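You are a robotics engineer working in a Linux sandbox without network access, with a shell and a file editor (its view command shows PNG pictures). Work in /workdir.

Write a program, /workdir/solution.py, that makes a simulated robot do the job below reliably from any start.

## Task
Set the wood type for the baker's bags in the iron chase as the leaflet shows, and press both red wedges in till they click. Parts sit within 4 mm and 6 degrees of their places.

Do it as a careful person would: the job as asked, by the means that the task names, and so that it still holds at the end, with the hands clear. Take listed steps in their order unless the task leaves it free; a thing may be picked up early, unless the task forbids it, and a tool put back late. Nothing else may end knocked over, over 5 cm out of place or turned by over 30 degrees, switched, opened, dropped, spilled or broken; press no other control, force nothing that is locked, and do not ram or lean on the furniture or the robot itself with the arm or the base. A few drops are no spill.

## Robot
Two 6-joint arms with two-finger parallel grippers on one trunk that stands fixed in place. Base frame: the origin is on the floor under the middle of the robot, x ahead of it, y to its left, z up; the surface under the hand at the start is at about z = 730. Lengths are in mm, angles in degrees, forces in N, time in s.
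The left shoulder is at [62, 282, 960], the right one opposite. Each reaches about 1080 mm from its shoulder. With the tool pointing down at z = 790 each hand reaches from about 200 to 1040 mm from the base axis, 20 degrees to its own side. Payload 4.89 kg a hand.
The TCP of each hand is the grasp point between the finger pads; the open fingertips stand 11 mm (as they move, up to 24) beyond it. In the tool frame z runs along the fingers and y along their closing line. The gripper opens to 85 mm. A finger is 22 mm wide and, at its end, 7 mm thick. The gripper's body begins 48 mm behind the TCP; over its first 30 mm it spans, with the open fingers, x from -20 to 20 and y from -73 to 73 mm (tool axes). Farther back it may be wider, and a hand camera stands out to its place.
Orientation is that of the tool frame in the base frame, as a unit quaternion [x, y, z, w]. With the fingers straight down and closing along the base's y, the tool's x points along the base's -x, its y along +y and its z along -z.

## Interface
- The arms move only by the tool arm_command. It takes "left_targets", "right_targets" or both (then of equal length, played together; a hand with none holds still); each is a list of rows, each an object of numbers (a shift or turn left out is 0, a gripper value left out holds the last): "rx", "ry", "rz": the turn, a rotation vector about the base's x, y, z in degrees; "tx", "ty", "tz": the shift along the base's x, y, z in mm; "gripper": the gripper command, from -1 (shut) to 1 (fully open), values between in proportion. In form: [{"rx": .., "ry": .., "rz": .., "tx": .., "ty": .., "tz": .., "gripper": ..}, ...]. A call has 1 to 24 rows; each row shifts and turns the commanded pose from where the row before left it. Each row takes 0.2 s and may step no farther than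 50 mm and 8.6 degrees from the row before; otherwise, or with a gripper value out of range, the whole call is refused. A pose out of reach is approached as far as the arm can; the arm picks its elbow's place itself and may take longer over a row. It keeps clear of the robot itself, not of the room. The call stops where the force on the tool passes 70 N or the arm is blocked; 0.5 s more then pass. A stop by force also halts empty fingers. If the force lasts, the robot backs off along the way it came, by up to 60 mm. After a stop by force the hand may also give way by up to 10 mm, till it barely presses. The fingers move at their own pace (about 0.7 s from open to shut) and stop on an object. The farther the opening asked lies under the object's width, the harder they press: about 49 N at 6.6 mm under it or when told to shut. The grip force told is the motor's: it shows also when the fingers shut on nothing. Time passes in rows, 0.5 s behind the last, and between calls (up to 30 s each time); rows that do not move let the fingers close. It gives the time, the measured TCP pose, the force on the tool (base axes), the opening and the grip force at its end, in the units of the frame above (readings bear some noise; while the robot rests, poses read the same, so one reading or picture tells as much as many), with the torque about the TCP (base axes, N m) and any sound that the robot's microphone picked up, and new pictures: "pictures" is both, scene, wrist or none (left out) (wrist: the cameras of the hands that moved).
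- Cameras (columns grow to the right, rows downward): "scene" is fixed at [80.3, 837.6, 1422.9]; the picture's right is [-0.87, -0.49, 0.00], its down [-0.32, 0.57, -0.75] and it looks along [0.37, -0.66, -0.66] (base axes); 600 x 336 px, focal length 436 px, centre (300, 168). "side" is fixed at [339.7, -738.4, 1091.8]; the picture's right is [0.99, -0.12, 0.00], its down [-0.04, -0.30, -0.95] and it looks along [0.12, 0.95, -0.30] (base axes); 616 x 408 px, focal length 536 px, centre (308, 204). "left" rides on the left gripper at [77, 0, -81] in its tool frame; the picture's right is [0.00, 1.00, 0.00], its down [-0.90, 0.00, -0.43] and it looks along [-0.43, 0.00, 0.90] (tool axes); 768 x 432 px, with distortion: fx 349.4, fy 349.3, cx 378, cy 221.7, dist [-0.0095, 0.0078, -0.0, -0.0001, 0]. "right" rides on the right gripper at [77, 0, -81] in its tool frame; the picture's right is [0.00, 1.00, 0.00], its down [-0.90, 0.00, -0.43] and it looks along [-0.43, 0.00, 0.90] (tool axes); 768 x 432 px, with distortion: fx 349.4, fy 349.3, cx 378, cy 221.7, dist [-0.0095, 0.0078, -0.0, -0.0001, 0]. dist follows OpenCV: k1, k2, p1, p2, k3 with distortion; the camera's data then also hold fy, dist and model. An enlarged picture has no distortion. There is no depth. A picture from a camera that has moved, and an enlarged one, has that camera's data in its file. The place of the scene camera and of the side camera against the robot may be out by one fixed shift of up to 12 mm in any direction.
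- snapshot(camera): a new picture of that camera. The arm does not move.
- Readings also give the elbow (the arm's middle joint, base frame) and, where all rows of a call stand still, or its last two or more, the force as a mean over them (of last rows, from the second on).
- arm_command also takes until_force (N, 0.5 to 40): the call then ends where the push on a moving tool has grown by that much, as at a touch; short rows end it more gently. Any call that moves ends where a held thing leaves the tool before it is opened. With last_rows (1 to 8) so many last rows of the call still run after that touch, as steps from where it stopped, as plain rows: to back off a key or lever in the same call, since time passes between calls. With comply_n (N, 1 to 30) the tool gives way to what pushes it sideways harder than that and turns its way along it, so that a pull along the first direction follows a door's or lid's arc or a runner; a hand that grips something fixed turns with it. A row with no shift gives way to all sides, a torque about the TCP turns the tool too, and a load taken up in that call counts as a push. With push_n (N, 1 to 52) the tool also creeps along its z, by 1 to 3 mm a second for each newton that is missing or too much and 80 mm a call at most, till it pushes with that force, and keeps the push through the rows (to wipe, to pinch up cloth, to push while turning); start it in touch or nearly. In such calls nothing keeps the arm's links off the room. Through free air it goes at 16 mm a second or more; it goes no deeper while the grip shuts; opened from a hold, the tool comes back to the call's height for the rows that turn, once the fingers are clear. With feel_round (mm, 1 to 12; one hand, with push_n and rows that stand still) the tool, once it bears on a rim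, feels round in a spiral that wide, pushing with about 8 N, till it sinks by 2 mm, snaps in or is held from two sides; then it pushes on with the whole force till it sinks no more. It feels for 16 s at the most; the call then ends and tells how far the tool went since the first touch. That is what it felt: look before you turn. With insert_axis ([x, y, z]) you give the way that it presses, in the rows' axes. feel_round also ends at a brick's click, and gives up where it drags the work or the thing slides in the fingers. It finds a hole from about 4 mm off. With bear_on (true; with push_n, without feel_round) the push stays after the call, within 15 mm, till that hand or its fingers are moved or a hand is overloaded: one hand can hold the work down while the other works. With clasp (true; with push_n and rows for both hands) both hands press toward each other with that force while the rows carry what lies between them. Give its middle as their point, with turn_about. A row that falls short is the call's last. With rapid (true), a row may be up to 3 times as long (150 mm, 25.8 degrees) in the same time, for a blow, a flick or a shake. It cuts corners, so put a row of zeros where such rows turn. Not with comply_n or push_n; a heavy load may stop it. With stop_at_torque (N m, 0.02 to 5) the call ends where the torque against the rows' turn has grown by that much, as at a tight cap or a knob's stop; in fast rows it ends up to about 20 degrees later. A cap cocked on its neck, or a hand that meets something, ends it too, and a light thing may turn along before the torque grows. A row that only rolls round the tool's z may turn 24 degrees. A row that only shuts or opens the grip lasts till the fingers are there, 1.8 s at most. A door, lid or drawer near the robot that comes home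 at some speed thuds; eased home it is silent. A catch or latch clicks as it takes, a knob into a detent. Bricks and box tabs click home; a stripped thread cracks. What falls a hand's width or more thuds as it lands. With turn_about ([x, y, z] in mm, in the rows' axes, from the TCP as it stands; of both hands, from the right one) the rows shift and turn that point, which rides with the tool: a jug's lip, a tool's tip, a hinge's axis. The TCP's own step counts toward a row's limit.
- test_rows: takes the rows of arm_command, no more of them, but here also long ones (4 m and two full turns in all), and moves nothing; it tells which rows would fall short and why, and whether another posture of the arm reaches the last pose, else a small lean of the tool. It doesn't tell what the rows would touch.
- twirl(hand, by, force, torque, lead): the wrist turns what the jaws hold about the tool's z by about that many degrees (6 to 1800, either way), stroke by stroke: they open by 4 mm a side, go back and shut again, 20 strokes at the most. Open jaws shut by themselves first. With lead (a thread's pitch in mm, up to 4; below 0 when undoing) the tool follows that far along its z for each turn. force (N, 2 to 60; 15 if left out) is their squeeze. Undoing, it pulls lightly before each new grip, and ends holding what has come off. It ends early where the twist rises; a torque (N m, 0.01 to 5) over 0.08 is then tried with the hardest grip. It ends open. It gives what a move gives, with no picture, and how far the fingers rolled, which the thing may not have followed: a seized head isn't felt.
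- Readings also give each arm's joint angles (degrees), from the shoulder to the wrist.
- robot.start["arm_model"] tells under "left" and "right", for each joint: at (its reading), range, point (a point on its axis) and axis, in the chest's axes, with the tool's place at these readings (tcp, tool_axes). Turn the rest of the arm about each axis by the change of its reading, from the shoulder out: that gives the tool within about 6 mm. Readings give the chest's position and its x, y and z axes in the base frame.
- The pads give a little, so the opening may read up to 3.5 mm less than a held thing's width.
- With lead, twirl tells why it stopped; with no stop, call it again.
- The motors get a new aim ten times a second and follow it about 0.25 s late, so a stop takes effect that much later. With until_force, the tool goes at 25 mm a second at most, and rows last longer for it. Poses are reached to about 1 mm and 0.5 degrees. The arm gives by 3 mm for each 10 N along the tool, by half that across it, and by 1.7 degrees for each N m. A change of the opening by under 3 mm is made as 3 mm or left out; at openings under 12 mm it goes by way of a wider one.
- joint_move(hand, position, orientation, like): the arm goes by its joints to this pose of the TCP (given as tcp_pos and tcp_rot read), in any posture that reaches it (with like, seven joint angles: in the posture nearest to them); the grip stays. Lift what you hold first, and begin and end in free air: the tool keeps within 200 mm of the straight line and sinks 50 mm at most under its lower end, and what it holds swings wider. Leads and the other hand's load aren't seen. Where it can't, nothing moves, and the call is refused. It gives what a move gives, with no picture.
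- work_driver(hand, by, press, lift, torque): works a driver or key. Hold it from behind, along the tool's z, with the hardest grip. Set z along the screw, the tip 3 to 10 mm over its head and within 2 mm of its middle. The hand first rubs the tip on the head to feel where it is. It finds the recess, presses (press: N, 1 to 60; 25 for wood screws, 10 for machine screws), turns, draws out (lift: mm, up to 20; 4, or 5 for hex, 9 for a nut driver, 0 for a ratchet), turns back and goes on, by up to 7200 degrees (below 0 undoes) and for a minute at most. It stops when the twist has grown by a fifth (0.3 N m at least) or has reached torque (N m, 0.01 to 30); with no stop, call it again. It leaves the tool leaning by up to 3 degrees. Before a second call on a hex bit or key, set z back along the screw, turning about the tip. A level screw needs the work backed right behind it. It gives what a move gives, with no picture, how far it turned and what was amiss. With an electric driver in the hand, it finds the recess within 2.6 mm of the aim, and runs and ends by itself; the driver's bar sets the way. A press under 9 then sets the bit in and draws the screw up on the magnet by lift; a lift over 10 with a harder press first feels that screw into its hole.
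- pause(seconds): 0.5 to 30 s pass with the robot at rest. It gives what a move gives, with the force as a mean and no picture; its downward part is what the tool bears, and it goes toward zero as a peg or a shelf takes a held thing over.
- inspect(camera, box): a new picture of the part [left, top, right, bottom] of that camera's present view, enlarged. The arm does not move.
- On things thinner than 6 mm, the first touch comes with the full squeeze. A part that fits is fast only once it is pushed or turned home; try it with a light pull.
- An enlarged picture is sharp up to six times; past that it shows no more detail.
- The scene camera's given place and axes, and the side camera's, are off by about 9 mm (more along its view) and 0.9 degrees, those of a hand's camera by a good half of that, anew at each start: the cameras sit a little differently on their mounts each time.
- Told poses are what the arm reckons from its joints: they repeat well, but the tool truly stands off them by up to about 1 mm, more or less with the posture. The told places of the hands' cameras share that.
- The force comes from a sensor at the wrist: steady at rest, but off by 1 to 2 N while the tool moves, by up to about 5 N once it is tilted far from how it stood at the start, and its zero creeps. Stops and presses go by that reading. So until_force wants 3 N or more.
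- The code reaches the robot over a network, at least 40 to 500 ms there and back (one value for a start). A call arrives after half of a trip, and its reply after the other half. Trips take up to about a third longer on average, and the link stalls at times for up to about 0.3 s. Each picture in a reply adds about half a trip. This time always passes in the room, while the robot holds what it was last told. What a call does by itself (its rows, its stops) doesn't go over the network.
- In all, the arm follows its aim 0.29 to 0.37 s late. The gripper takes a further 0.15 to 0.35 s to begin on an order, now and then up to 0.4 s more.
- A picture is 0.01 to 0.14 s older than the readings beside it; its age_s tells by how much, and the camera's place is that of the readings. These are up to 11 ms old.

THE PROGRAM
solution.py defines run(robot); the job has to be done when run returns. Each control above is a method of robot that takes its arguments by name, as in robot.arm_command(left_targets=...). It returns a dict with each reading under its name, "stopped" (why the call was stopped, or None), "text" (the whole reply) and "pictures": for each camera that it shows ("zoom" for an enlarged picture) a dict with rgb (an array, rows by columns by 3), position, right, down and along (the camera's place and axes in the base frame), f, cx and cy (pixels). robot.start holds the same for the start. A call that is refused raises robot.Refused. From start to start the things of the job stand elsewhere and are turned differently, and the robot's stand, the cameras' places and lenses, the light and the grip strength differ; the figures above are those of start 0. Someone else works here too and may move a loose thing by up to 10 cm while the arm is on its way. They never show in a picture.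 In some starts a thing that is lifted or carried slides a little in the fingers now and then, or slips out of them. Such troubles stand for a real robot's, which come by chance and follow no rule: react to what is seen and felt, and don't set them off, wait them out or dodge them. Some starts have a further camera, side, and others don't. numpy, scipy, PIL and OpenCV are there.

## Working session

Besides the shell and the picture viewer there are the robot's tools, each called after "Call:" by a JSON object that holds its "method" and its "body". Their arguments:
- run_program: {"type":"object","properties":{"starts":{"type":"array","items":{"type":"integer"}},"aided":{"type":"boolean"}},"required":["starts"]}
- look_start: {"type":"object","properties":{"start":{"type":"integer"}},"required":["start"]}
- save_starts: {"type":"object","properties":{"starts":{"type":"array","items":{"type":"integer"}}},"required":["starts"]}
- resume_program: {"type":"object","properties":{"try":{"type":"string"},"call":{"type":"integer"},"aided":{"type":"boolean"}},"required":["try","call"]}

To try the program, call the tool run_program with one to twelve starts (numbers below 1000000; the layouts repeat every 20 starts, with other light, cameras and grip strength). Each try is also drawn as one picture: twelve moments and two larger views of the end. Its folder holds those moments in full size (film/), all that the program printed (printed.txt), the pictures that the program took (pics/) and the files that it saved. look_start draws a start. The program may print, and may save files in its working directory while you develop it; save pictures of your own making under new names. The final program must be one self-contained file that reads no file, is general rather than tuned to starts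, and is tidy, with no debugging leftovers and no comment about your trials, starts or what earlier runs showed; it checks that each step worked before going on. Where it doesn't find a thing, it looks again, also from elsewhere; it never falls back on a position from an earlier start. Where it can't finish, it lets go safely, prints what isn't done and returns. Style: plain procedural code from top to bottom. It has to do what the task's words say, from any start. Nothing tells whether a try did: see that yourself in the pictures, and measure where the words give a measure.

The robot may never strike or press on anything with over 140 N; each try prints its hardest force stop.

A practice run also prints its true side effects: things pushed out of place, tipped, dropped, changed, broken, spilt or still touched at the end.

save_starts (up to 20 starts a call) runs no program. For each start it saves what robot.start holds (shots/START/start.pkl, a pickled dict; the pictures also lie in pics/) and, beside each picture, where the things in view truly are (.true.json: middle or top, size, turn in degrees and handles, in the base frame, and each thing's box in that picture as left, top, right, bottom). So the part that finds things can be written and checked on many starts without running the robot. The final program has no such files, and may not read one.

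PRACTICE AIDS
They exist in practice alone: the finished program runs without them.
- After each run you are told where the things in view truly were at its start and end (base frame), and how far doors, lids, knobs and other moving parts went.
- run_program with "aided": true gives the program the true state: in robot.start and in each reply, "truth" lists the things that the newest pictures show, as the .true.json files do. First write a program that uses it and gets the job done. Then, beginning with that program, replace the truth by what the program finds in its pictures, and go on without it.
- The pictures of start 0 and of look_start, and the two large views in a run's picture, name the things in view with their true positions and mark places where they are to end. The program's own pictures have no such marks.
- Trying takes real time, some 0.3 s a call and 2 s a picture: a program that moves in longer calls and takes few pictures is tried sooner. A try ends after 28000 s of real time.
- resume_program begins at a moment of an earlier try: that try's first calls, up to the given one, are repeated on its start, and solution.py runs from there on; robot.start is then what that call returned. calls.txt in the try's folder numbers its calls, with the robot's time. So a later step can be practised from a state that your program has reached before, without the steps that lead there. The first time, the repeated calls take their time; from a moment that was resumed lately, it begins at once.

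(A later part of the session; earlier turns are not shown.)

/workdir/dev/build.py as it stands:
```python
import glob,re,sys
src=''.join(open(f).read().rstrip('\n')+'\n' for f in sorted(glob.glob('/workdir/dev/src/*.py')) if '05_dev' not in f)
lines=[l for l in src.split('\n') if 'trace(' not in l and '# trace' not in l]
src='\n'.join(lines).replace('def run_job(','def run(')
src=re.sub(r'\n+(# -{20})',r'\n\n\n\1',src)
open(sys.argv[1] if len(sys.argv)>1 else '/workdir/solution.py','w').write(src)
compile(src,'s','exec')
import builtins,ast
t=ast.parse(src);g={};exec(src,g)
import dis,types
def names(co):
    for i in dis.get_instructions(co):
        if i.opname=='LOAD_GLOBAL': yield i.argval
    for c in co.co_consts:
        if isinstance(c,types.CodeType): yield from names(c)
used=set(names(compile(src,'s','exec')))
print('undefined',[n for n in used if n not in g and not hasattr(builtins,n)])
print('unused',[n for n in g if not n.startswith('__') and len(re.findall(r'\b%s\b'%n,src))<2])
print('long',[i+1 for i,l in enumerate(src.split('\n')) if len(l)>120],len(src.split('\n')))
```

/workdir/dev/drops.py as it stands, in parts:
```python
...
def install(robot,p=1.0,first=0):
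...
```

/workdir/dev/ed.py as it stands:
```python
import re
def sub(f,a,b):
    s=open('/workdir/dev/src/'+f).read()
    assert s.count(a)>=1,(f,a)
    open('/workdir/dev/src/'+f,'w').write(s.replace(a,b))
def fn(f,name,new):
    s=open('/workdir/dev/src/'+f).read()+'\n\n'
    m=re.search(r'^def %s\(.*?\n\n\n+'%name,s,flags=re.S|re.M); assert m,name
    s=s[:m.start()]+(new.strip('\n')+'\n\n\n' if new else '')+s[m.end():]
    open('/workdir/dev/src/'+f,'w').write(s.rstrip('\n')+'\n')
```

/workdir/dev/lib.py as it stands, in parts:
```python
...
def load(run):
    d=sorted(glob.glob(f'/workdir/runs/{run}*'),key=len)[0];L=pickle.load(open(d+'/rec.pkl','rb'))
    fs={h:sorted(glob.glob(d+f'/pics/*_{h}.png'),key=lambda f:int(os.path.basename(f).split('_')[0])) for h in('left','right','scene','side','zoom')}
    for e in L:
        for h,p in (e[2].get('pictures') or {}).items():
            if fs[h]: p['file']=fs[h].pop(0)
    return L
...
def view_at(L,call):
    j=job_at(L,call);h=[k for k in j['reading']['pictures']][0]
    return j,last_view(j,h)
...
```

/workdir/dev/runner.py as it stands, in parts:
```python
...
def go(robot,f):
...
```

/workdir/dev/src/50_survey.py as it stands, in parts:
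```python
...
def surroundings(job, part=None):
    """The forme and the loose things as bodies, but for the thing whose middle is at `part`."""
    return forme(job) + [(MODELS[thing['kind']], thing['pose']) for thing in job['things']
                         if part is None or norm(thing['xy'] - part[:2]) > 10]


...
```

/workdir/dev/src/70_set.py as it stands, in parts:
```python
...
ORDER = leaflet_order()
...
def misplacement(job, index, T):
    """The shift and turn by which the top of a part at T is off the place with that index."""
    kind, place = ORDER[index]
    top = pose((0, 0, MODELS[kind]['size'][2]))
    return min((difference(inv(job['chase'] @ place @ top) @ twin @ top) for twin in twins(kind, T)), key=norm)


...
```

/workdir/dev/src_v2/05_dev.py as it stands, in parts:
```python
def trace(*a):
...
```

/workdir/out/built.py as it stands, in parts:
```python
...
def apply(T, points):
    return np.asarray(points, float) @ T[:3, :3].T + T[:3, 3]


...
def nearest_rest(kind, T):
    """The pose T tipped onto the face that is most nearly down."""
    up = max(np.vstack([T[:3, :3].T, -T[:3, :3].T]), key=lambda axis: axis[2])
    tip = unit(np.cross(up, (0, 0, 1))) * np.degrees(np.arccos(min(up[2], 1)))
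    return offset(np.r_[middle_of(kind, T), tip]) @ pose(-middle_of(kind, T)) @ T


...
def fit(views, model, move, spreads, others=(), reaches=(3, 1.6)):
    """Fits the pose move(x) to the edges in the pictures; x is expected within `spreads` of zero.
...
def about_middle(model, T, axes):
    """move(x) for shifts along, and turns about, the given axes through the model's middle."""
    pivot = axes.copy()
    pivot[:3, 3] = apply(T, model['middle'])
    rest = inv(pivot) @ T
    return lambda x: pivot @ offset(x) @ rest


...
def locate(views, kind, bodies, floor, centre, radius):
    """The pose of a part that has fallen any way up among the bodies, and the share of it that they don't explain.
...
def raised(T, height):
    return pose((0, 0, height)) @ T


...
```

View /workdir/out/a.png

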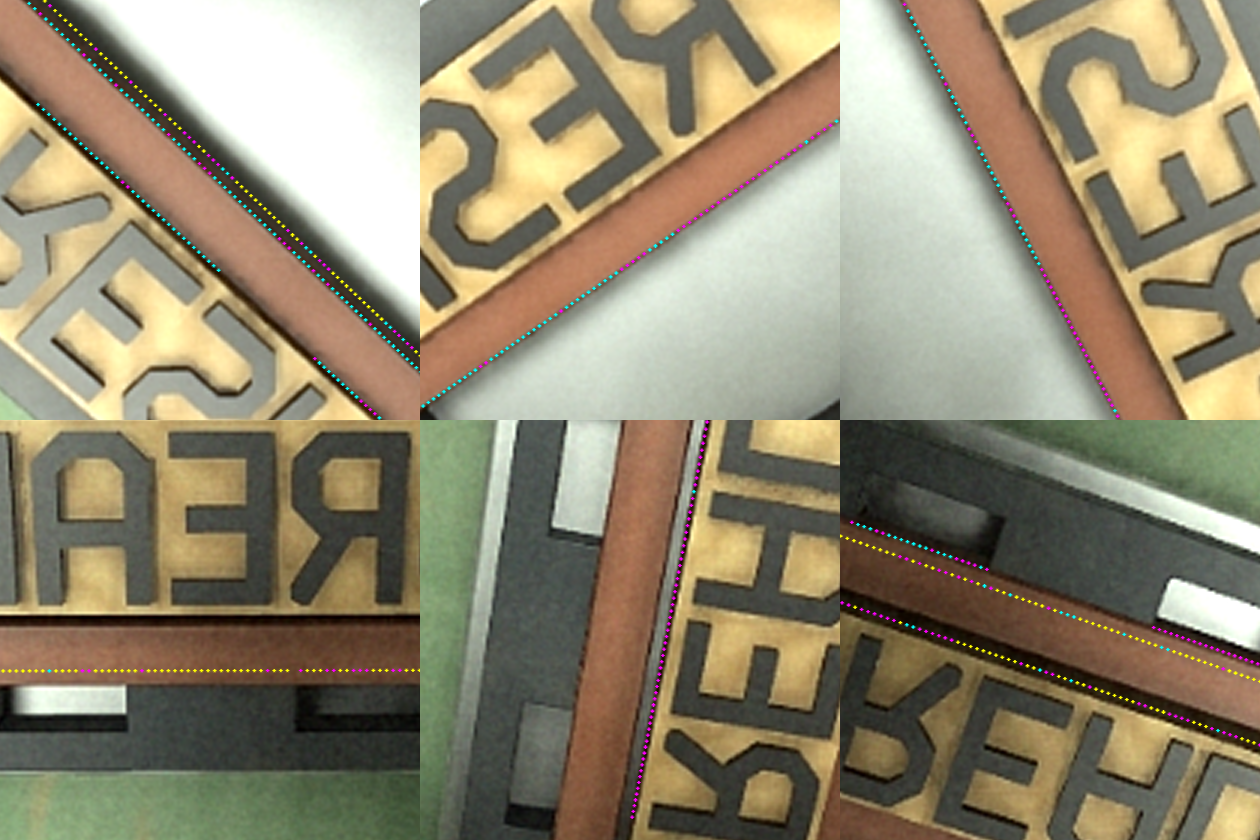

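```bash
cd /workdir && grep -n "def pinpoint" -A14 dev/src/70_set.py | cut -c1-200; cat > out/t25.py <<'E'
import sys,re; sys.path.insert(0,'dev')
import lib
from lib import *
lib.trace=lambda *a:None
from multiprocessing import Pool
def one(f):
    out=[]
    calls=[(int(m[1]),m[2]) for l in open(f) for m in [re.match(r'\[(\d+)\] pinpoint (\w+)',l)] if m]
    if not calls: return out
    L=load(f[5:-10])
    for c,kind in calls:
        if kind!='strip': continue
        ks=[k for k in range(c-6,c+1) if L[k][2].get('pictures')][-3:]
        views=[view_at(L,k)[1] for k in ks];j=view_at(L,c)[0]
        idx=len(j['set']);model=MODELS[kind];bodies=surroundings(j)
        xy=j['stray'] if j['stray'] is not None else (j['chase']@ORDER[idx][1])[:2,3]
        T,share=locate(views,kind,bodies,j['table'],xy,35)
        level=nearest_rest(kind,T)
        flat=raised(level,j['chase'][2,3]-apply(level,model['corners'])[:,2].min())
        fits=[fit(views,model,about_middle(model,s,np.eye(4)),[5,5,z,lean,lean,5],bodies,(4,3,1.6)) for s,z,lean in ((flat,.12,.03),(level,5,.2),(level,5,5),(T,5,5))]
        b=1+np.argmax([q for _,q in fits[1:]]+np.array([.06,0,0]))
        out.append('%s %d %d %s flat %s free %s'%(f[5:-10],c,idx,np.round([q for _,q in fits],2),misplacement(j,idx,fits[0][0])[[0,1,5]].round(1),misplacement(j,idx,fits[b][0]).round(1)))
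    return out
fs=[f for f in sorted(glob.glob('runs/0*/trace.txt')) if int(f[5:8])>=16]
with Pool(2) as p:
    for o in p.imap(one,fs):
        for l in o: print(l)
E
OMP_NUM_THREADS=1 timeout 570 python out/t25.py
```

```text
213:def pinpoint(job, kind, xy):
214-    """The pose of a part that lies near xy, any way up, from three close pictures; None if they show none."""
215-    views, model, bodies = look_round(job, xy, 235, (-100, 0, 100)), MODELS[kind], surroundings(job)
216-    T, share = locate(views, kind, bodies, job['table'], xy, 35)
217-    fits = [fit(views, model, about_middle(model, start, np.eye(4)), [5, 5, 5, lean, lean, 5], bodies, (4, 3, 1.6))
218-            for start, lean in ((nearest_rest(kind, T), 0.2), (nearest_rest(kind, T), 5), (T, 5))]
219-    sharp, quality = fits[np.argmax([quality for _, quality in fits] + np.array([0.06, 0, 0]))]
220-    trace('pinpoint', kind, share, difference(inv(job['chase']) @ T), 'edges', [round(q, 2) for _, q in fits], difference(inv(T) @ sharp))
221-    return None if share < 0.1 else sharp if quality > 0.5 else T
222-
223-
224-def confirm(job, hand, kind, near):
225-    """Looks whether the part just let go, at the pose `near`, sits in its place."""
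226-    model, yaw = MODELS[kind], tool_angles(job, hand, job['aim'][hand])[0]
227-    if kind == 'strip':
016_start10 186 5 [0.9  0.89 0.89 0.88] flat [-0.1  0.  -0.3] free [ 0.7 -0.   1.6 -0.1 -0.  -0.1]
016_start10 304 11 [0.94 0.94 0.93 0.9 ] flat [ 0.2 -2.5  0.1] free [ 0.2 -2.6  0.5  0.1 -0.   0.1]
016_start13 151 5 [0.76 0.72 0.87 0.87] flat [-0.6 -0.2  0. ] free [ -0.6   0.1  -0.2 -11.6  -0.1  -0.1]
016_start13 156 5 [0.74 0.69 0.77 0.89] flat [-0.5 -0.1  0.1] free [ 1.5  0.1  1.4 -1.2  1.5 -0.1]
016_start13 275 11 [0.85 0.67 0.81 0.83] flat [-0.7 -0.4  0.2] free [ 1.5 -0.3 -0.3 -5.4  0.4  0.2]
016_start18 207 5 [0.95 0.83 0.83 0.83] flat [ 0.7 -0.2  0. ] free [ 1.5 -0.1  1.2 -0.   0.  -0. ]
016_start18 366 11 [0.93 0.94 0.95 0.95] flat [-0.1 -1.3  0.5] free [-0.  -1.4  0.3 -0.  -0.   0.5]
016_start8 365 5 [0.96 0.98 0.99 0.99] flat [ 0.7  0.3 -0.1] free [ 0.8  0.4  0.8 -0.  -0.  -0.1]
016_start9 192 5 [0.82 0.8  0.8  0.79] flat [-0.3  0.3 -0.2] free [ 0.3  0.1  1.4  0.   0.  -0. ]
016_start9 313 11 [0.88 0.77 0.88 0.93] flat [-0.4 -0.7  0. ] free [-0.3 -0.8 -0.3  3.3  0.3 -0.1]
017_start14 161 5 [0.66 0.76 0.79 0.8 ] flat [-0.6 -0.3  0.2] free [-0.3  0.2  1.7  0.1 -0.  -0. ]
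017_start14 294 11 [0.9  0.9  0.92 0.92] flat [-0.6 -1.4  0.1] free [-0.6 -1.4 -0.   0.   0.   0.1]
017_start20 156 5 [0.8  0.76 0.78 0.9 ] flat [-0.3 -0.1  0.1] free [-0.2 -0.1  0.1  1.8  0.1  0. ]
017_start20 273 11 [0.74 0.71 0.72 0.72] flat [ 0.2  0.3 -0. ] free [ 0.2  0.2  1.1  0.   0.  -0. ]
017_start22 150 5 [0.86 0.87 0.89 0.89] flat [0.2 0.5 0.1] free [ 1.   0.3  1.6 -0.1  0.  -0. ]
017_start22 300 11 [0.93 0.93 0.91 0.9 ] flat [-0.1 -1.5 -0.1] free [-0.1 -1.5 -0.5 -0.   0.  -0.1]
017_start23 148 5 [0.65 0.75 0.92 0.92] flat [-0.8  0.4 -0. ] free [-1.   0.3  2.2  4.3 -1.8 -0. ]
017_start23 280 11 [0.89 0.88 0.87 0.86] flat [-0.2 -1.1 -0.4] free [-0.2 -1.1 -0.6 -0.   0.  -0.4]
017_start24 153 5 [0.81 0.81 0.84 0.86] flat [0.2 0.4 0. ] free [-0.1  0.6  2.2  0.   0.  -0. ]
017_start24 270 11 [0.95 0.97 0.92 0.96] flat [-0.1 -1.3  0.5] free [-0.3 -1.3  0.3 -0.  -0.   0.4]
017_start25 173 5 [0.93 0.91 0.91 0.91] flat [-0.4  0.2 -0.1] free [-1.3  0.2  1.3  0.1 -0.  -0.1]
017_start25 291 11 [0.96 0.96 0.94 0.94] flat [-0.5 -1.3  0. ] free [-0.4 -1.3 -0.7 -0.   0.   0. ]
017_start26 151 5 [0.89 0.85 0.84 0.84] flat [0.1 0.3 0.1] free [ 0.5  0.2  0.7 -0.  -0.   0.1]
017_start26 276 11 [0.95 0.95 0.95 0.95] flat [-0.1 -1.5  0. ] free [-0.1 -1.5  0.1  0.  -0.   0. ]
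017_start8 148 5 [0.9  0.94 0.93 0.82] flat [-0.9  0.3 -0.1] free [-0.8  0.3  1.9 -0.  -0.1 -0.1]
017_start8 269 11 [0.95 0.95 0.95 0.92] flat [-0.3 -1.8 -0.1] free [-0.3 -1.8 -0.4 -0.   0.  -0.1]
019_start17 169 5 [0.9  0.81 0.82 0.83] flat [-0.4  0.   0.2] free [-0.7  0.   0.8 -0.1 -0.   0.1]
019_start17 293 11 [0.95 0.95 0.95 0.94] flat [-0.4 -1.6 -0.1] free [-0.4 -1.6 -0.1  0.   0.  -0.1]
019_start37 169 5 [0.91 0.85 0.9  0.89] flat [-0.3  0.3 -0.1] free [-0.8  0.1  0.9 -0.1  0.  -0.1]
019_start37 293 11 [0.94 0.95 0.94 0.95] flat [-0.2 -3.3 -0.1] free [-0.3 -3.3  0.   0.   0.1 -0.1]
019_start41 147 5 [0.84 0.81 0.83 0.83] flat [0.2 0.4 0.2] free [0.2 0.3 0.9 0.1 0.  0.1]
019_start41 268 11 [0.84 0.84 0.93 0.93] flat [-0.7 -0.4 -0.1] free [-0.6 -0.6  0.2  2.8  0.3 -0.2]
020_start12 154 5 [0.94 0.93 0.94 0.95] flat [ -0.1 -14.8   0.1] free [ -0.6 -14.7   1.2   0.    0.1   0.1]
020_start12 159 5 [0.91 0.93 0.93 0.92] flat [  0.  -14.4   0. ] free [ -0.6 -14.6   1.3  -0.    0.1   0.1]
020_start12 171 5 [0.93 0.92 0.93 0.9 ] flat [ 0.3  0.6 -0.1] free [-0.4  0.4  1.3  0.   0.  -0. ]
020_start12 369 11 [0.93 0.93 0.93 0.93] flat [ 0.  -0.9 -0.1] free [ 0.  -0.9 -0.1  0.   0.  -0.1]
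020_start3 148 5 [0.85 0.71 0.77 0.84] flat [-0.8  0.5  0. ] free [ 0.6  0.1  4.7  5.3 -0.6  0.1]
020_start3 153 5 [0.85 0.71 0.87 0.78] flat [-0.6  0.5  0. ] free [ 0.6  0.1  4.7 10.2 -0.8  0. ]
020_start3 164 5 [0.83 0.76 0.86 0.73] flat [-0.8  0.5  0. ] free [ 0.9  0.   3.5  0.5 -0.2  0.1]
020_start3 439 11 [0.54 0.69 0.87 0.88] flat [-0.4 -0.1  0.7] free [ 0.2 -0.6  7.6 -1.4 -5.1 -0.6]
020_start3 449 11 [0.77 0.7  0.71 0.75] flat [ 1.3 -0.7 -0.3] free [ 1.1 -0.1  1.8 -0.   0.  -0.3]
020_start6 147 5 [0.29 0.42 0.96 0.96] flat [-52.1 -37.7  -8.3] free [-51.3 -36.7  11.2  -0.5   9.   -8.6]
020_start6 191 5 [0.93 0.91 0.92 0.92] flat [0.8 0.3 0. ] free [ 1.   0.2  0.3  0.  -0.   0. ]
020_start6 461 11 [0.96 0.96 0.95 0.96] flat [-0.2 -2.2 -0.1] free [-0.1 -2.3  0.2  0.   0.  -0. ]
020_start9 142 5 [0.52 0.79 0.86 0.86] flat [ 1.6 -5.7  1.3] free [ 1.3 -4.9  6.9  2.6 -5.1  2.2]
020_start9 152 5 [0.94 0.94 0.88 0.88] flat [ 0.4 -4.6  2. ] free [ 0.5 -4.7  0.9  0.1  0.1  2.1]
020_start9 164 5 [0.85 0.78 0.77 0.78] flat [ 0.2  0.3 -0.1] free [ 0.3 -0.   1.9  0.1  0.  -0.1]
020_start9 384 11 [0.39 0.95 0.95 0.95] flat [ 1.  14.4 -3.1] free [ 0.  13.6 23.4  0.2  0.  -1.9]
020_start9 427 11 [0.84 0.71 0.78 0.78] flat [-0.1 -0.5 -0.6] free [ 0.3 -0.4 -0.3  1.1  1.  -0.6]
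```

```bash
cd /workdir && python - <<'E'
import sys; sys.path.insert(0,'dev')
from ed import *
sub('70_set.py','''    """The pose of a part that lies near xy, any way up, from three close pictures; None if they show none."""
''','''    """The pose of a part that lies near xy, any way up, from three close pictures; None if they show none.

    Where they fit about as well, a level pose is preferred, and for a strip one flat on the chase's floor.
    """
''')
sub('70_set.py','''    fits = [fit(views, model, about_middle(model, start, np.eye(4)), [5, 5, 5, lean, lean, 5], bodies, (4, 3, 1.6))
            for start, lean in ((nearest_rest(kind, T), 0.2), (nearest_rest(kind, T), 5), (T, 5))]
    sharp, quality = fits[np.argmax([quality for _, quality in fits] + np.array([0.06, 0, 0]))]
''','''    level = nearest_rest(kind, T)
    flat = raised(level, job['chase'][2, 3] - apply(level, model['corners'])[:, 2].min())
    fits = [fit(views, model, about_middle(model, start, np.eye(4)), [5, 5, deep, lean, lean, 5], bodies, (4, 3, 1.6))
            for start, deep, lean in ((flat, 0.12, 0.03), (level, 5, 0.2), (level, 5, 5), (T, 5, 5))]
    sharp, quality = fits[np.argmax(np.add([quality for _, quality in fits], [0.15 * (kind == 'strip'), 0.06, 0, 0]))]
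''')
E
python dev/build.py out/built.py
cat > solution.py <<'E'
import sys; sys.path.insert(0,'/workdir/dev')
from runner import go
import lib, drops
def run(robot):
    drops.install(robot,0.6,4)
    go(robot,lib.run_job)
E
```

```text
undefined []
unused ['run']
long [] 1823
```

Call:
{"method": "run_program", "body": {"starts": [0,5,13,16,18,21]}}

```text
start 0: the program ran to its end; ended at 1907 s after 676 calls; force stops 0; side effects: none; picture: runs/021_start0/film.png
truly, at the start (base frame, mm): iron chase middle [554.0, 118.0, 742.0], turned -80.0 degrees; letter f block middle [616.0, 384.0, 742.0], turned -174.0 degrees; letter r block middle [710.0, 300.0, 742.0], turned -124.0 degrees; letter e block middle [439.0, -213.0, 742.0], turned -74.0 degrees; letter s block middle [663.0, -121.0, 742.0], turned -90.0 degrees; letter h block middle [610.0, -263.0, 742.0], turned 135.0 degrees; spacer strip middle [504.0, 312.0, 737.0], turned 150.0 degrees; letter b block middle [671.0, 525.0, 742.0], turned 8.0 degrees; letter r block middle [461.0, 415.0, 742.0], turned 122.0 degrees; letter e block middle [698.0, 144.0, 742.0], turned -174.0 degrees; letter a block middle [582.0, -120.0, 742.0], turned 48.0 degrees; letter d block middle [550.0, 597.0, 742.0], turned -127.0 degrees; spacer strip middle [323.0, -142.0, 737.0], turned 91.0 degrees; locking wedge middle [595.0, 455.0, 737.0], turned 33.0 degrees; locking wedge middle [687.0, 86.0, 737.0], turned 140.0 degrees; letter n block middle [568.0, -55.0, 742.0], turned -88.0 degrees
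truly, at the end (base frame, mm): iron chase middle [554.0, 118.0, 742.0], turned -80.0 degrees; letter f block middle [606.0, 70.0, 754.0], turned -80.0 degrees; letter r block middle [601.0, 96.0, 754.0], turned -80.0 degrees; letter e block middle [596.0, 122.0, 754.0], turned -80.0 degrees; letter s block middle [591.0, 148.0, 754.0], turned -80.0 degrees; letter h block middle [586.0, 176.0, 754.0], turned 100.0 degrees; spacer strip middle [511.0, 110.0, 749.0], turned 101.0 degrees; letter b block middle [550.0, 60.0, 754.0], turned -80.0 degrees; letter r block middle [545.0, 87.0, 754.0], turned -80.0 degrees; letter e block middle [540.0, 113.0, 754.0], turned -80.0 degrees; letter a block middle [535.0, 139.0, 754.0], turned -80.0 degrees; letter d block middle [530.0, 167.0, 754.0], turned -80.0 degrees; spacer strip middle [568.0, 119.0, 749.0], turned 100.0 degrees; locking wedge middle [490.0, 142.0, 753.0], turned -80.0 degrees; locking wedge middle [503.0, 73.0, 753.0], turned 101.0 degrees
Trying again: test drop.
Trying again: test drop.
Trying again: the fingers missed the letter B.
Trying again: the fingers missed the letter B.
Trying again: something lies where the part was to go.
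Trying again: the letter B is no longer where it was.
Trying again: test drop.
Trying again: test drop.
Trying again: test drop.
Trying again: test drop.
FRESH BREAD is set, and both wedges have clicked in.

start 5: the program ran to its end; ended at 1820 s after 664 calls; force stops 0; side effects: none; picture: runs/021_start5/film.png
truly, at the start (base frame, mm): iron chase middle [595.0, 27.0, 742.0], turned 4.0 degrees; letter f block middle [529.0, 212.0, 742.0], turned 148.0 degrees; letter r block middle [607.0, 275.0, 742.0], turned 72.0 degrees; letter e block middle [573.0, -341.0, 742.0], turned -110.0 degrees; letter s block middle [353.0, -141.0, 742.0], turned -118.0 degrees; letter h block middle [733.0, -32.0, 742.0], turned 165.0 degrees; spacer strip middle [770.0, 306.0, 737.0], turned -110.0 degrees; letter b block middle [618.0, 169.0, 742.0], turned 71.0 degrees; letter r block middle [557.0, 466.0, 742.0], turned -94.0 degrees; letter e block middle [757.0, 129.0, 742.0], turned 5.0 degrees; letter a block middle [484.0, -210.0, 742.0], turned 115.0 degrees; letter d block middle [543.0, 346.0, 742.0], turned -69.0 degrees; spacer strip middle [671.0, -285.0, 737.0], turned -88.0 degrees; locking wedge middle [653.0, 420.0, 737.0], turned 102.0 degrees; locking wedge middle [778.0, -178.0, 737.0], turned -14.0 degrees; letter p block middle [540.0, -105.0, 742.0], turned -94.0 degrees
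truly, at the end (base frame, mm): iron chase middle [595.0, 27.0, 742.0], turned 4.0 degrees; letter f block middle [649.0, 73.0, 754.0], turned 4.0 degrees; letter r block middle [622.0, 71.0, 754.0], turned 4.0 degrees; letter e block middle [599.0, 12.0, 754.0], turned 4.0 degrees; letter s block middle [569.0, 67.0, 754.0], turned 4.0 degrees; letter h block middle [540.0, 65.0, 754.0], turned 4.0 degrees; spacer strip middle [598.0, -17.0, 749.0], turned -175.0 degrees; letter b block middle [652.0, 16.0, 754.0], turned 4.0 degrees; letter r block middle [625.0, 14.0, 754.0], turned 4.0 degrees; letter e block middle [596.0, 69.0, 754.0], turned 4.0 degrees; letter a block middle [572.0, 10.0, 754.0], turned 4.0 degrees; letter d block middle [543.0, 8.0, 754.0], turned 4.0 degrees; spacer strip middle [594.0, 40.0, 749.0], turned 4.0 degrees; locking wedge middle [565.0, -34.0, 753.0], turned 4.0 degrees; locking wedge middle [635.0, -29.0, 753.0], turned 4.0 degrees
Trying again: test drop.
Trying again: test drop.
Trying again: test drop.
Trying again: test drop.
Trying again: test drop.
Trying again: the way to the letter D is blocked.
FRESH BREAD is set, and both wedges have clicked in.

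start 13: the program ran to its end; ended at 2144 s after 745 calls; force stops 0; side effects: none; picture: runs/021_start13/film.png
truly, at the start (base frame, mm): iron chase middle [581.0, 21.0, 742.0], turned 92.0 degrees; letter f block middle [876.0, 142.0, 742.0], turned 170.0 degrees; letter r block middle [450.0, 136.0, 742.0], turned 140.0 degrees; letter e block middle [555.0, -233.0, 742.0], turned -151.0 degrees; letter s block middle [786.0, -57.0, 742.0], turned -128.0 degrees; letter h block middle [867.0, -50.0, 742.0], turned 92.0 degrees; spacer strip middle [761.0, 360.0, 737.0], turned 68.0 degrees; letter b block middle [792.0, 156.0, 742.0], turned 108.0 degrees; letter r block middle [563.0, 158.0, 742.0], turned -51.0 degrees; letter e block middle [755.0, 91.0, 742.0], turned 160.0 degrees; letter a block middle [795.0, 26.0, 742.0], turned 138.0 degrees; letter d block middle [563.0, 246.0, 742.0], turned -140.0 degrees; spacer strip middle [696.0, -281.0, 737.0], turned 98.0 degrees; locking wedge middle [537.0, 328.0, 737.0], turned -49.0 degrees; locking wedge middle [729.0, -446.0, 737.0], turned 141.0 degrees; letter p block middle [640.0, -105.0, 742.0], turned -94.0 degrees
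truly, at the end (base frame, mm): iron chase middle [581.0, 21.0, 742.0], turned 92.0 degrees; letter f block middle [537.0, 76.0, 754.0], turned 92.0 degrees; letter r block middle [538.0, 50.0, 754.0], turned 92.0 degrees; letter e block middle [539.0, 23.0, 754.0], turned 92.0 degrees; letter s block middle [540.0, -3.0, 754.0], turned 92.0 degrees; letter h block middle [541.0, -32.0, 754.0], turned 92.0 degrees; spacer strip middle [625.0, 22.0, 749.0], turned 92.0 degrees; letter b block middle [594.0, 77.0, 754.0], turned 92.0 degrees; letter r block middle [595.0, 50.0, 754.0], turned 92.0 degrees; letter e block middle [596.0, 23.0, 754.0], turned 92.0 degrees; letter a block middle [596.0, -3.0, 754.0], turned 92.0 degrees; letter d block middle [597.0, -32.0, 754.0], turned 92.0 degrees; spacer strip middle [567.0, 20.0, 749.0], turned -88.0 degrees; locking wedge middle [638.0, 58.0, 753.0], turned -89.0 degrees; locking wedge middle [641.0, -12.0, 753.0], turned -88.0 degrees
Trying again: test drop.
Trying again: test drop.
Trying again: test drop.
Trying again: something lies where the part was to go.
Trying again: test drop.
Trying again: test drop.
FRESH BREAD is set, and both wedges have clicked in.

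start 16: the program ran to its end; ended at 1890 s after 647 calls; force stops 0; side effects: none; picture: runs/021_start16/film.png
truly, at the start (base frame, mm): iron chase middle [598.0, -32.0, 742.0], turned -179.0 degrees; letter f block middle [673.0, 202.0, 742.0], turned 162.0 degrees; letter r block middle [779.0, 219.0, 742.0], turned 111.0 degrees; letter e block middle [743.0, -26.0, 742.0], turned -158.0 degrees; letter s block middle [781.0, -114.0, 742.0], turned -64.0 degrees; letter h block middle [495.0, -295.0, 742.0], turned -152.0 degrees; spacer strip middle [816.0, 319.0, 737.0], turned -146.0 degrees; letter b block middle [692.0, 409.0, 742.0], turned 121.0 degrees; letter r block middle [794.0, 25.0, 742.0], turned 178.0 degrees; letter e block middle [699.0, 124.0, 742.0], turned -89.0 degrees; letter a block middle [616.0, -254.0, 742.0], turned 85.0 degrees; letter d block middle [484.0, 158.0, 742.0], turned -59.0 degrees; spacer strip middle [840.0, -311.0, 737.0], turned -116.0 degrees; locking wedge middle [846.0, 170.0, 737.0], turned -162.0 degrees; locking wedge middle [677.0, -265.0, 737.0], turned 74.0 degrees; letter p block middle [640.0, -155.0, 742.0], turned -94.0 degrees
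truly, at the end (base frame, mm): iron chase middle [598.0, -32.0, 742.0], turned -179.0 degrees; letter f block middle [542.0, -75.0, 754.0], turned -179.0 degrees; letter r block middle [569.0, -18.0, 754.0], turned -179.0 degrees; letter e block middle [596.0, -17.0, 754.0], turned -179.0 degrees; letter s block middle [622.0, -73.0, 754.0], turned 1.0 degrees; letter h block middle [651.0, -73.0, 754.0], turned 1.0 degrees; spacer strip middle [598.0, -45.0, 749.0], turned 1.0 degrees; letter b block middle [542.0, -18.0, 754.0], turned -179.0 degrees; letter r block middle [569.0, -75.0, 754.0], turned -179.0 degrees; letter e block middle [595.0, -74.0, 754.0], turned -179.0 degrees; letter a block middle [622.0, -16.0, 754.0], turned -179.0 degrees; letter d block middle [651.0, -16.0, 754.0], turned -179.0 degrees; spacer strip middle [597.0, 12.0, 749.0], turned -179.0 degrees; locking wedge middle [632.0, 28.0, 753.0], turned -179.0 degrees; locking wedge middle [562.0, 26.0, 753.0], turned -179.0 degrees
Trying again: the letter F is no longer where it was.
Trying again: the strip slipped out of the fingers.
Trying again: test drop.
Trying again: test drop.
Trying again: the letter B slipped out of the fingers.
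Trying again: test drop.
Trying again: test drop.
Trying again: test drop.
Trying again: test drop.
FRESH BREAD is set, and both wedges have clicked in.

start 18: the program ran to its end; ended at 2340 s after 758 calls; force stops 0; side effects: none; picture: runs/021_start18/film.png
truly, at the start (base frame, mm): iron chase middle [551.0, 9.0, 742.0], turned 178.0 degrees; letter f block middle [378.0, 93.0, 742.0], turned 37.0 degrees; letter r block middle [781.0, 122.0, 742.0], turned -157.0 degrees; letter e block middle [431.0, -246.0, 742.0], turned -49.0 degrees; letter s block middle [558.0, -265.0, 742.0], turned 120.0 degrees; letter h block middle [683.0, -199.0, 742.0], turned 130.0 degrees; spacer strip middle [625.0, 284.0, 737.0], turned -178.0 degrees; letter b block middle [699.0, 418.0, 742.0], turned -25.0 degrees; letter r block middle [741.0, -73.0, 742.0], turned 32.0 degrees; letter e block middle [718.0, 113.0, 742.0], turned -22.0 degrees; letter a block middle [613.0, -410.0, 742.0], turned -123.0 degrees; letter d block middle [570.0, 194.0, 742.0], turned -158.0 degrees; spacer strip middle [696.0, -303.0, 737.0], turned 23.0 degrees; locking wedge middle [408.0, 358.0, 737.0], turned 135.0 degrees; locking wedge middle [762.0, -154.0, 737.0], turned -43.0 degrees; letter p block middle [540.0, -155.0, 742.0], turned -94.0 degrees
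truly, at the end (base frame, mm): iron chase middle [551.0, 9.0, 742.0], turned 178.0 degrees; letter f block middle [493.0, -31.0, 754.0], turned 178.0 degrees; letter r block middle [519.0, -32.0, 754.0], turned 178.0 degrees; letter e block middle [550.0, 24.0, 754.0], turned 178.0 degrees; letter s block middle [572.0, -34.0, 754.0], turned -2.0 degrees; letter h block middle [601.0, -35.0, 754.0], turned -2.0 degrees; spacer strip middle [550.0, -5.0, 749.0], turned -2.0 degrees; letter b block middle [496.0, 26.0, 754.0], turned 178.0 degrees; letter r block middle [523.0, 25.0, 754.0], turned 178.0 degrees; letter e block middle [546.0, -33.0, 754.0], turned 178.0 degrees; letter a block middle [577.0, 23.0, 754.0], turned 178.0 degrees; letter d block middle [605.0, 22.0, 754.0], turned 178.0 degrees; spacer strip middle [553.0, 53.0, 749.0], turned -2.0 degrees; locking wedge middle [519.0, 69.0, 753.0], turned 178.0 degrees; locking wedge middle [588.0, 66.0, 753.0], turned -2.0 degrees; letter p block middle [540.0, -155.0, 742.0], turned -94.0 degrees
Trying again: the letter F slipped out of the fingers.
Trying again: the letter R is no longer where it was.
Trying again: the letter E slipped out of the fingers.
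Trying again: the letter S slipped out of the fingers.
Trying again: the strip slipped out of the fingers.
Trying again: test drop.
Trying again: test drop.
Trying again: test drop.
Trying again: the letter A slipped out of the fingers.
Trying again: test drop.
Trying again: test drop.
FRESH BREAD is set, and both wedges have clicked in.

start 21: the program ran to its end; ended at 2022 s after 630 calls; force stops 0; side effects: none; picture: runs/021_start21/film.png
truly, at the start (base frame, mm): iron chase middle [680.0, 50.0, 742.0], turned -94.0 degrees; letter f block middle [869.0, 230.0, 742.0], turned -97.0 degrees; letter r block middle [490.0, 441.0, 742.0], turned -100.0 degrees; letter e block middle [512.0, -287.0, 742.0], turned 71.0 degrees; letter s block middle [640.0, -198.0, 742.0], turned -78.0 degrees; letter h block middle [441.0, -129.0, 742.0], turned 21.0 degrees; spacer strip middle [693.0, 263.0, 737.0], turned -16.0 degrees; letter b block middle [481.0, 67.0, 742.0], turned -123.0 degrees; letter r block middle [839.0, 99.0, 742.0], turned 176.0 degrees; letter e block middle [846.0, 175.0, 742.0], turned -25.0 degrees; letter a block middle [802.0, -198.0, 742.0], turned 174.0 degrees; letter d block middle [557.0, 258.0, 742.0], turned 175.0 degrees; spacer strip middle [770.0, -108.0, 737.0], turned -152.0 degrees; locking wedge middle [794.0, 424.0, 737.0], turned -108.0 degrees; locking wedge middle [710.0, -274.0, 737.0], turned 23.0 degrees; letter n block middle [668.0, -105.0, 742.0], turned -88.0 degrees
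truly, at the end (base frame, mm): iron chase middle [680.0, 50.0, 742.0], turned -94.0 degrees; letter f block middle [719.0, -9.0, 754.0], turned -94.0 degrees; letter r block middle [720.0, 18.0, 754.0], turned -94.0 degrees; letter e block middle [722.0, 44.0, 754.0], turned -94.0 degrees; letter s block middle [724.0, 71.0, 754.0], turned -94.0 degrees; letter h block middle [726.0, 100.0, 754.0], turned 86.0 degrees; spacer strip middle [637.0, 53.0, 749.0], turned -94.0 degrees; letter b block middle [662.0, -4.0, 754.0], turned -94.0 degrees; letter r block middle [664.0, 23.0, 754.0], turned -94.0 degrees; letter e block middle [665.0, 49.0, 754.0], turned -94.0 degrees; letter a block middle [667.0, 76.0, 754.0], turned -94.0 degrees; letter d block middle [669.0, 104.0, 754.0], turned -94.0 degrees; spacer strip middle [694.0, 50.0, 749.0], turned -94.0 degrees; locking wedge middle [624.0, 89.0, 753.0], turned -93.0 degrees; locking wedge middle [619.0, 19.0, 753.0], turned -94.0 degrees
Trying again: the letter R is no longer where it was.
Trying again: test drop.
Trying again: test drop.
Trying again: test drop.
Trying again: test drop.
Trying again: test drop.
Trying again: test drop.
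Trying again: test drop.
FRESH BREAD is set, and both wedges have clicked in.
```

```bash
cd /workdir && python dev/build.py && cp solution.py out/solution_022.py && cp -r dev/src dev/src_v3 && grep -n "trace\|open(\|import \|pickle\|truth" solution.py; grep -n -i "trial\|earlier\|start [0-9]\|run [0-9]" solution.py; python -m pyflakes solution.py 2>&1 | head; ls runs/021_start0
```

```text
undefined []
unused ['run']
long [] 1823
7:import contextlib
8:import itertools
10:import cv2
11:import numpy as np
12:from numpy.linalg import inv, norm
13:from scipy.ndimage import gaussian_filter1d
14:from scipy.optimize import least_squares
15:from scipy.spatial import ConvexHull
16:from scipy.spatial.transform import Rotation
python3.13: No module named pyflakes
calls.txt
film
film.png
pics
printed.txt
rec.pkl
solution.py
trace.txt
```

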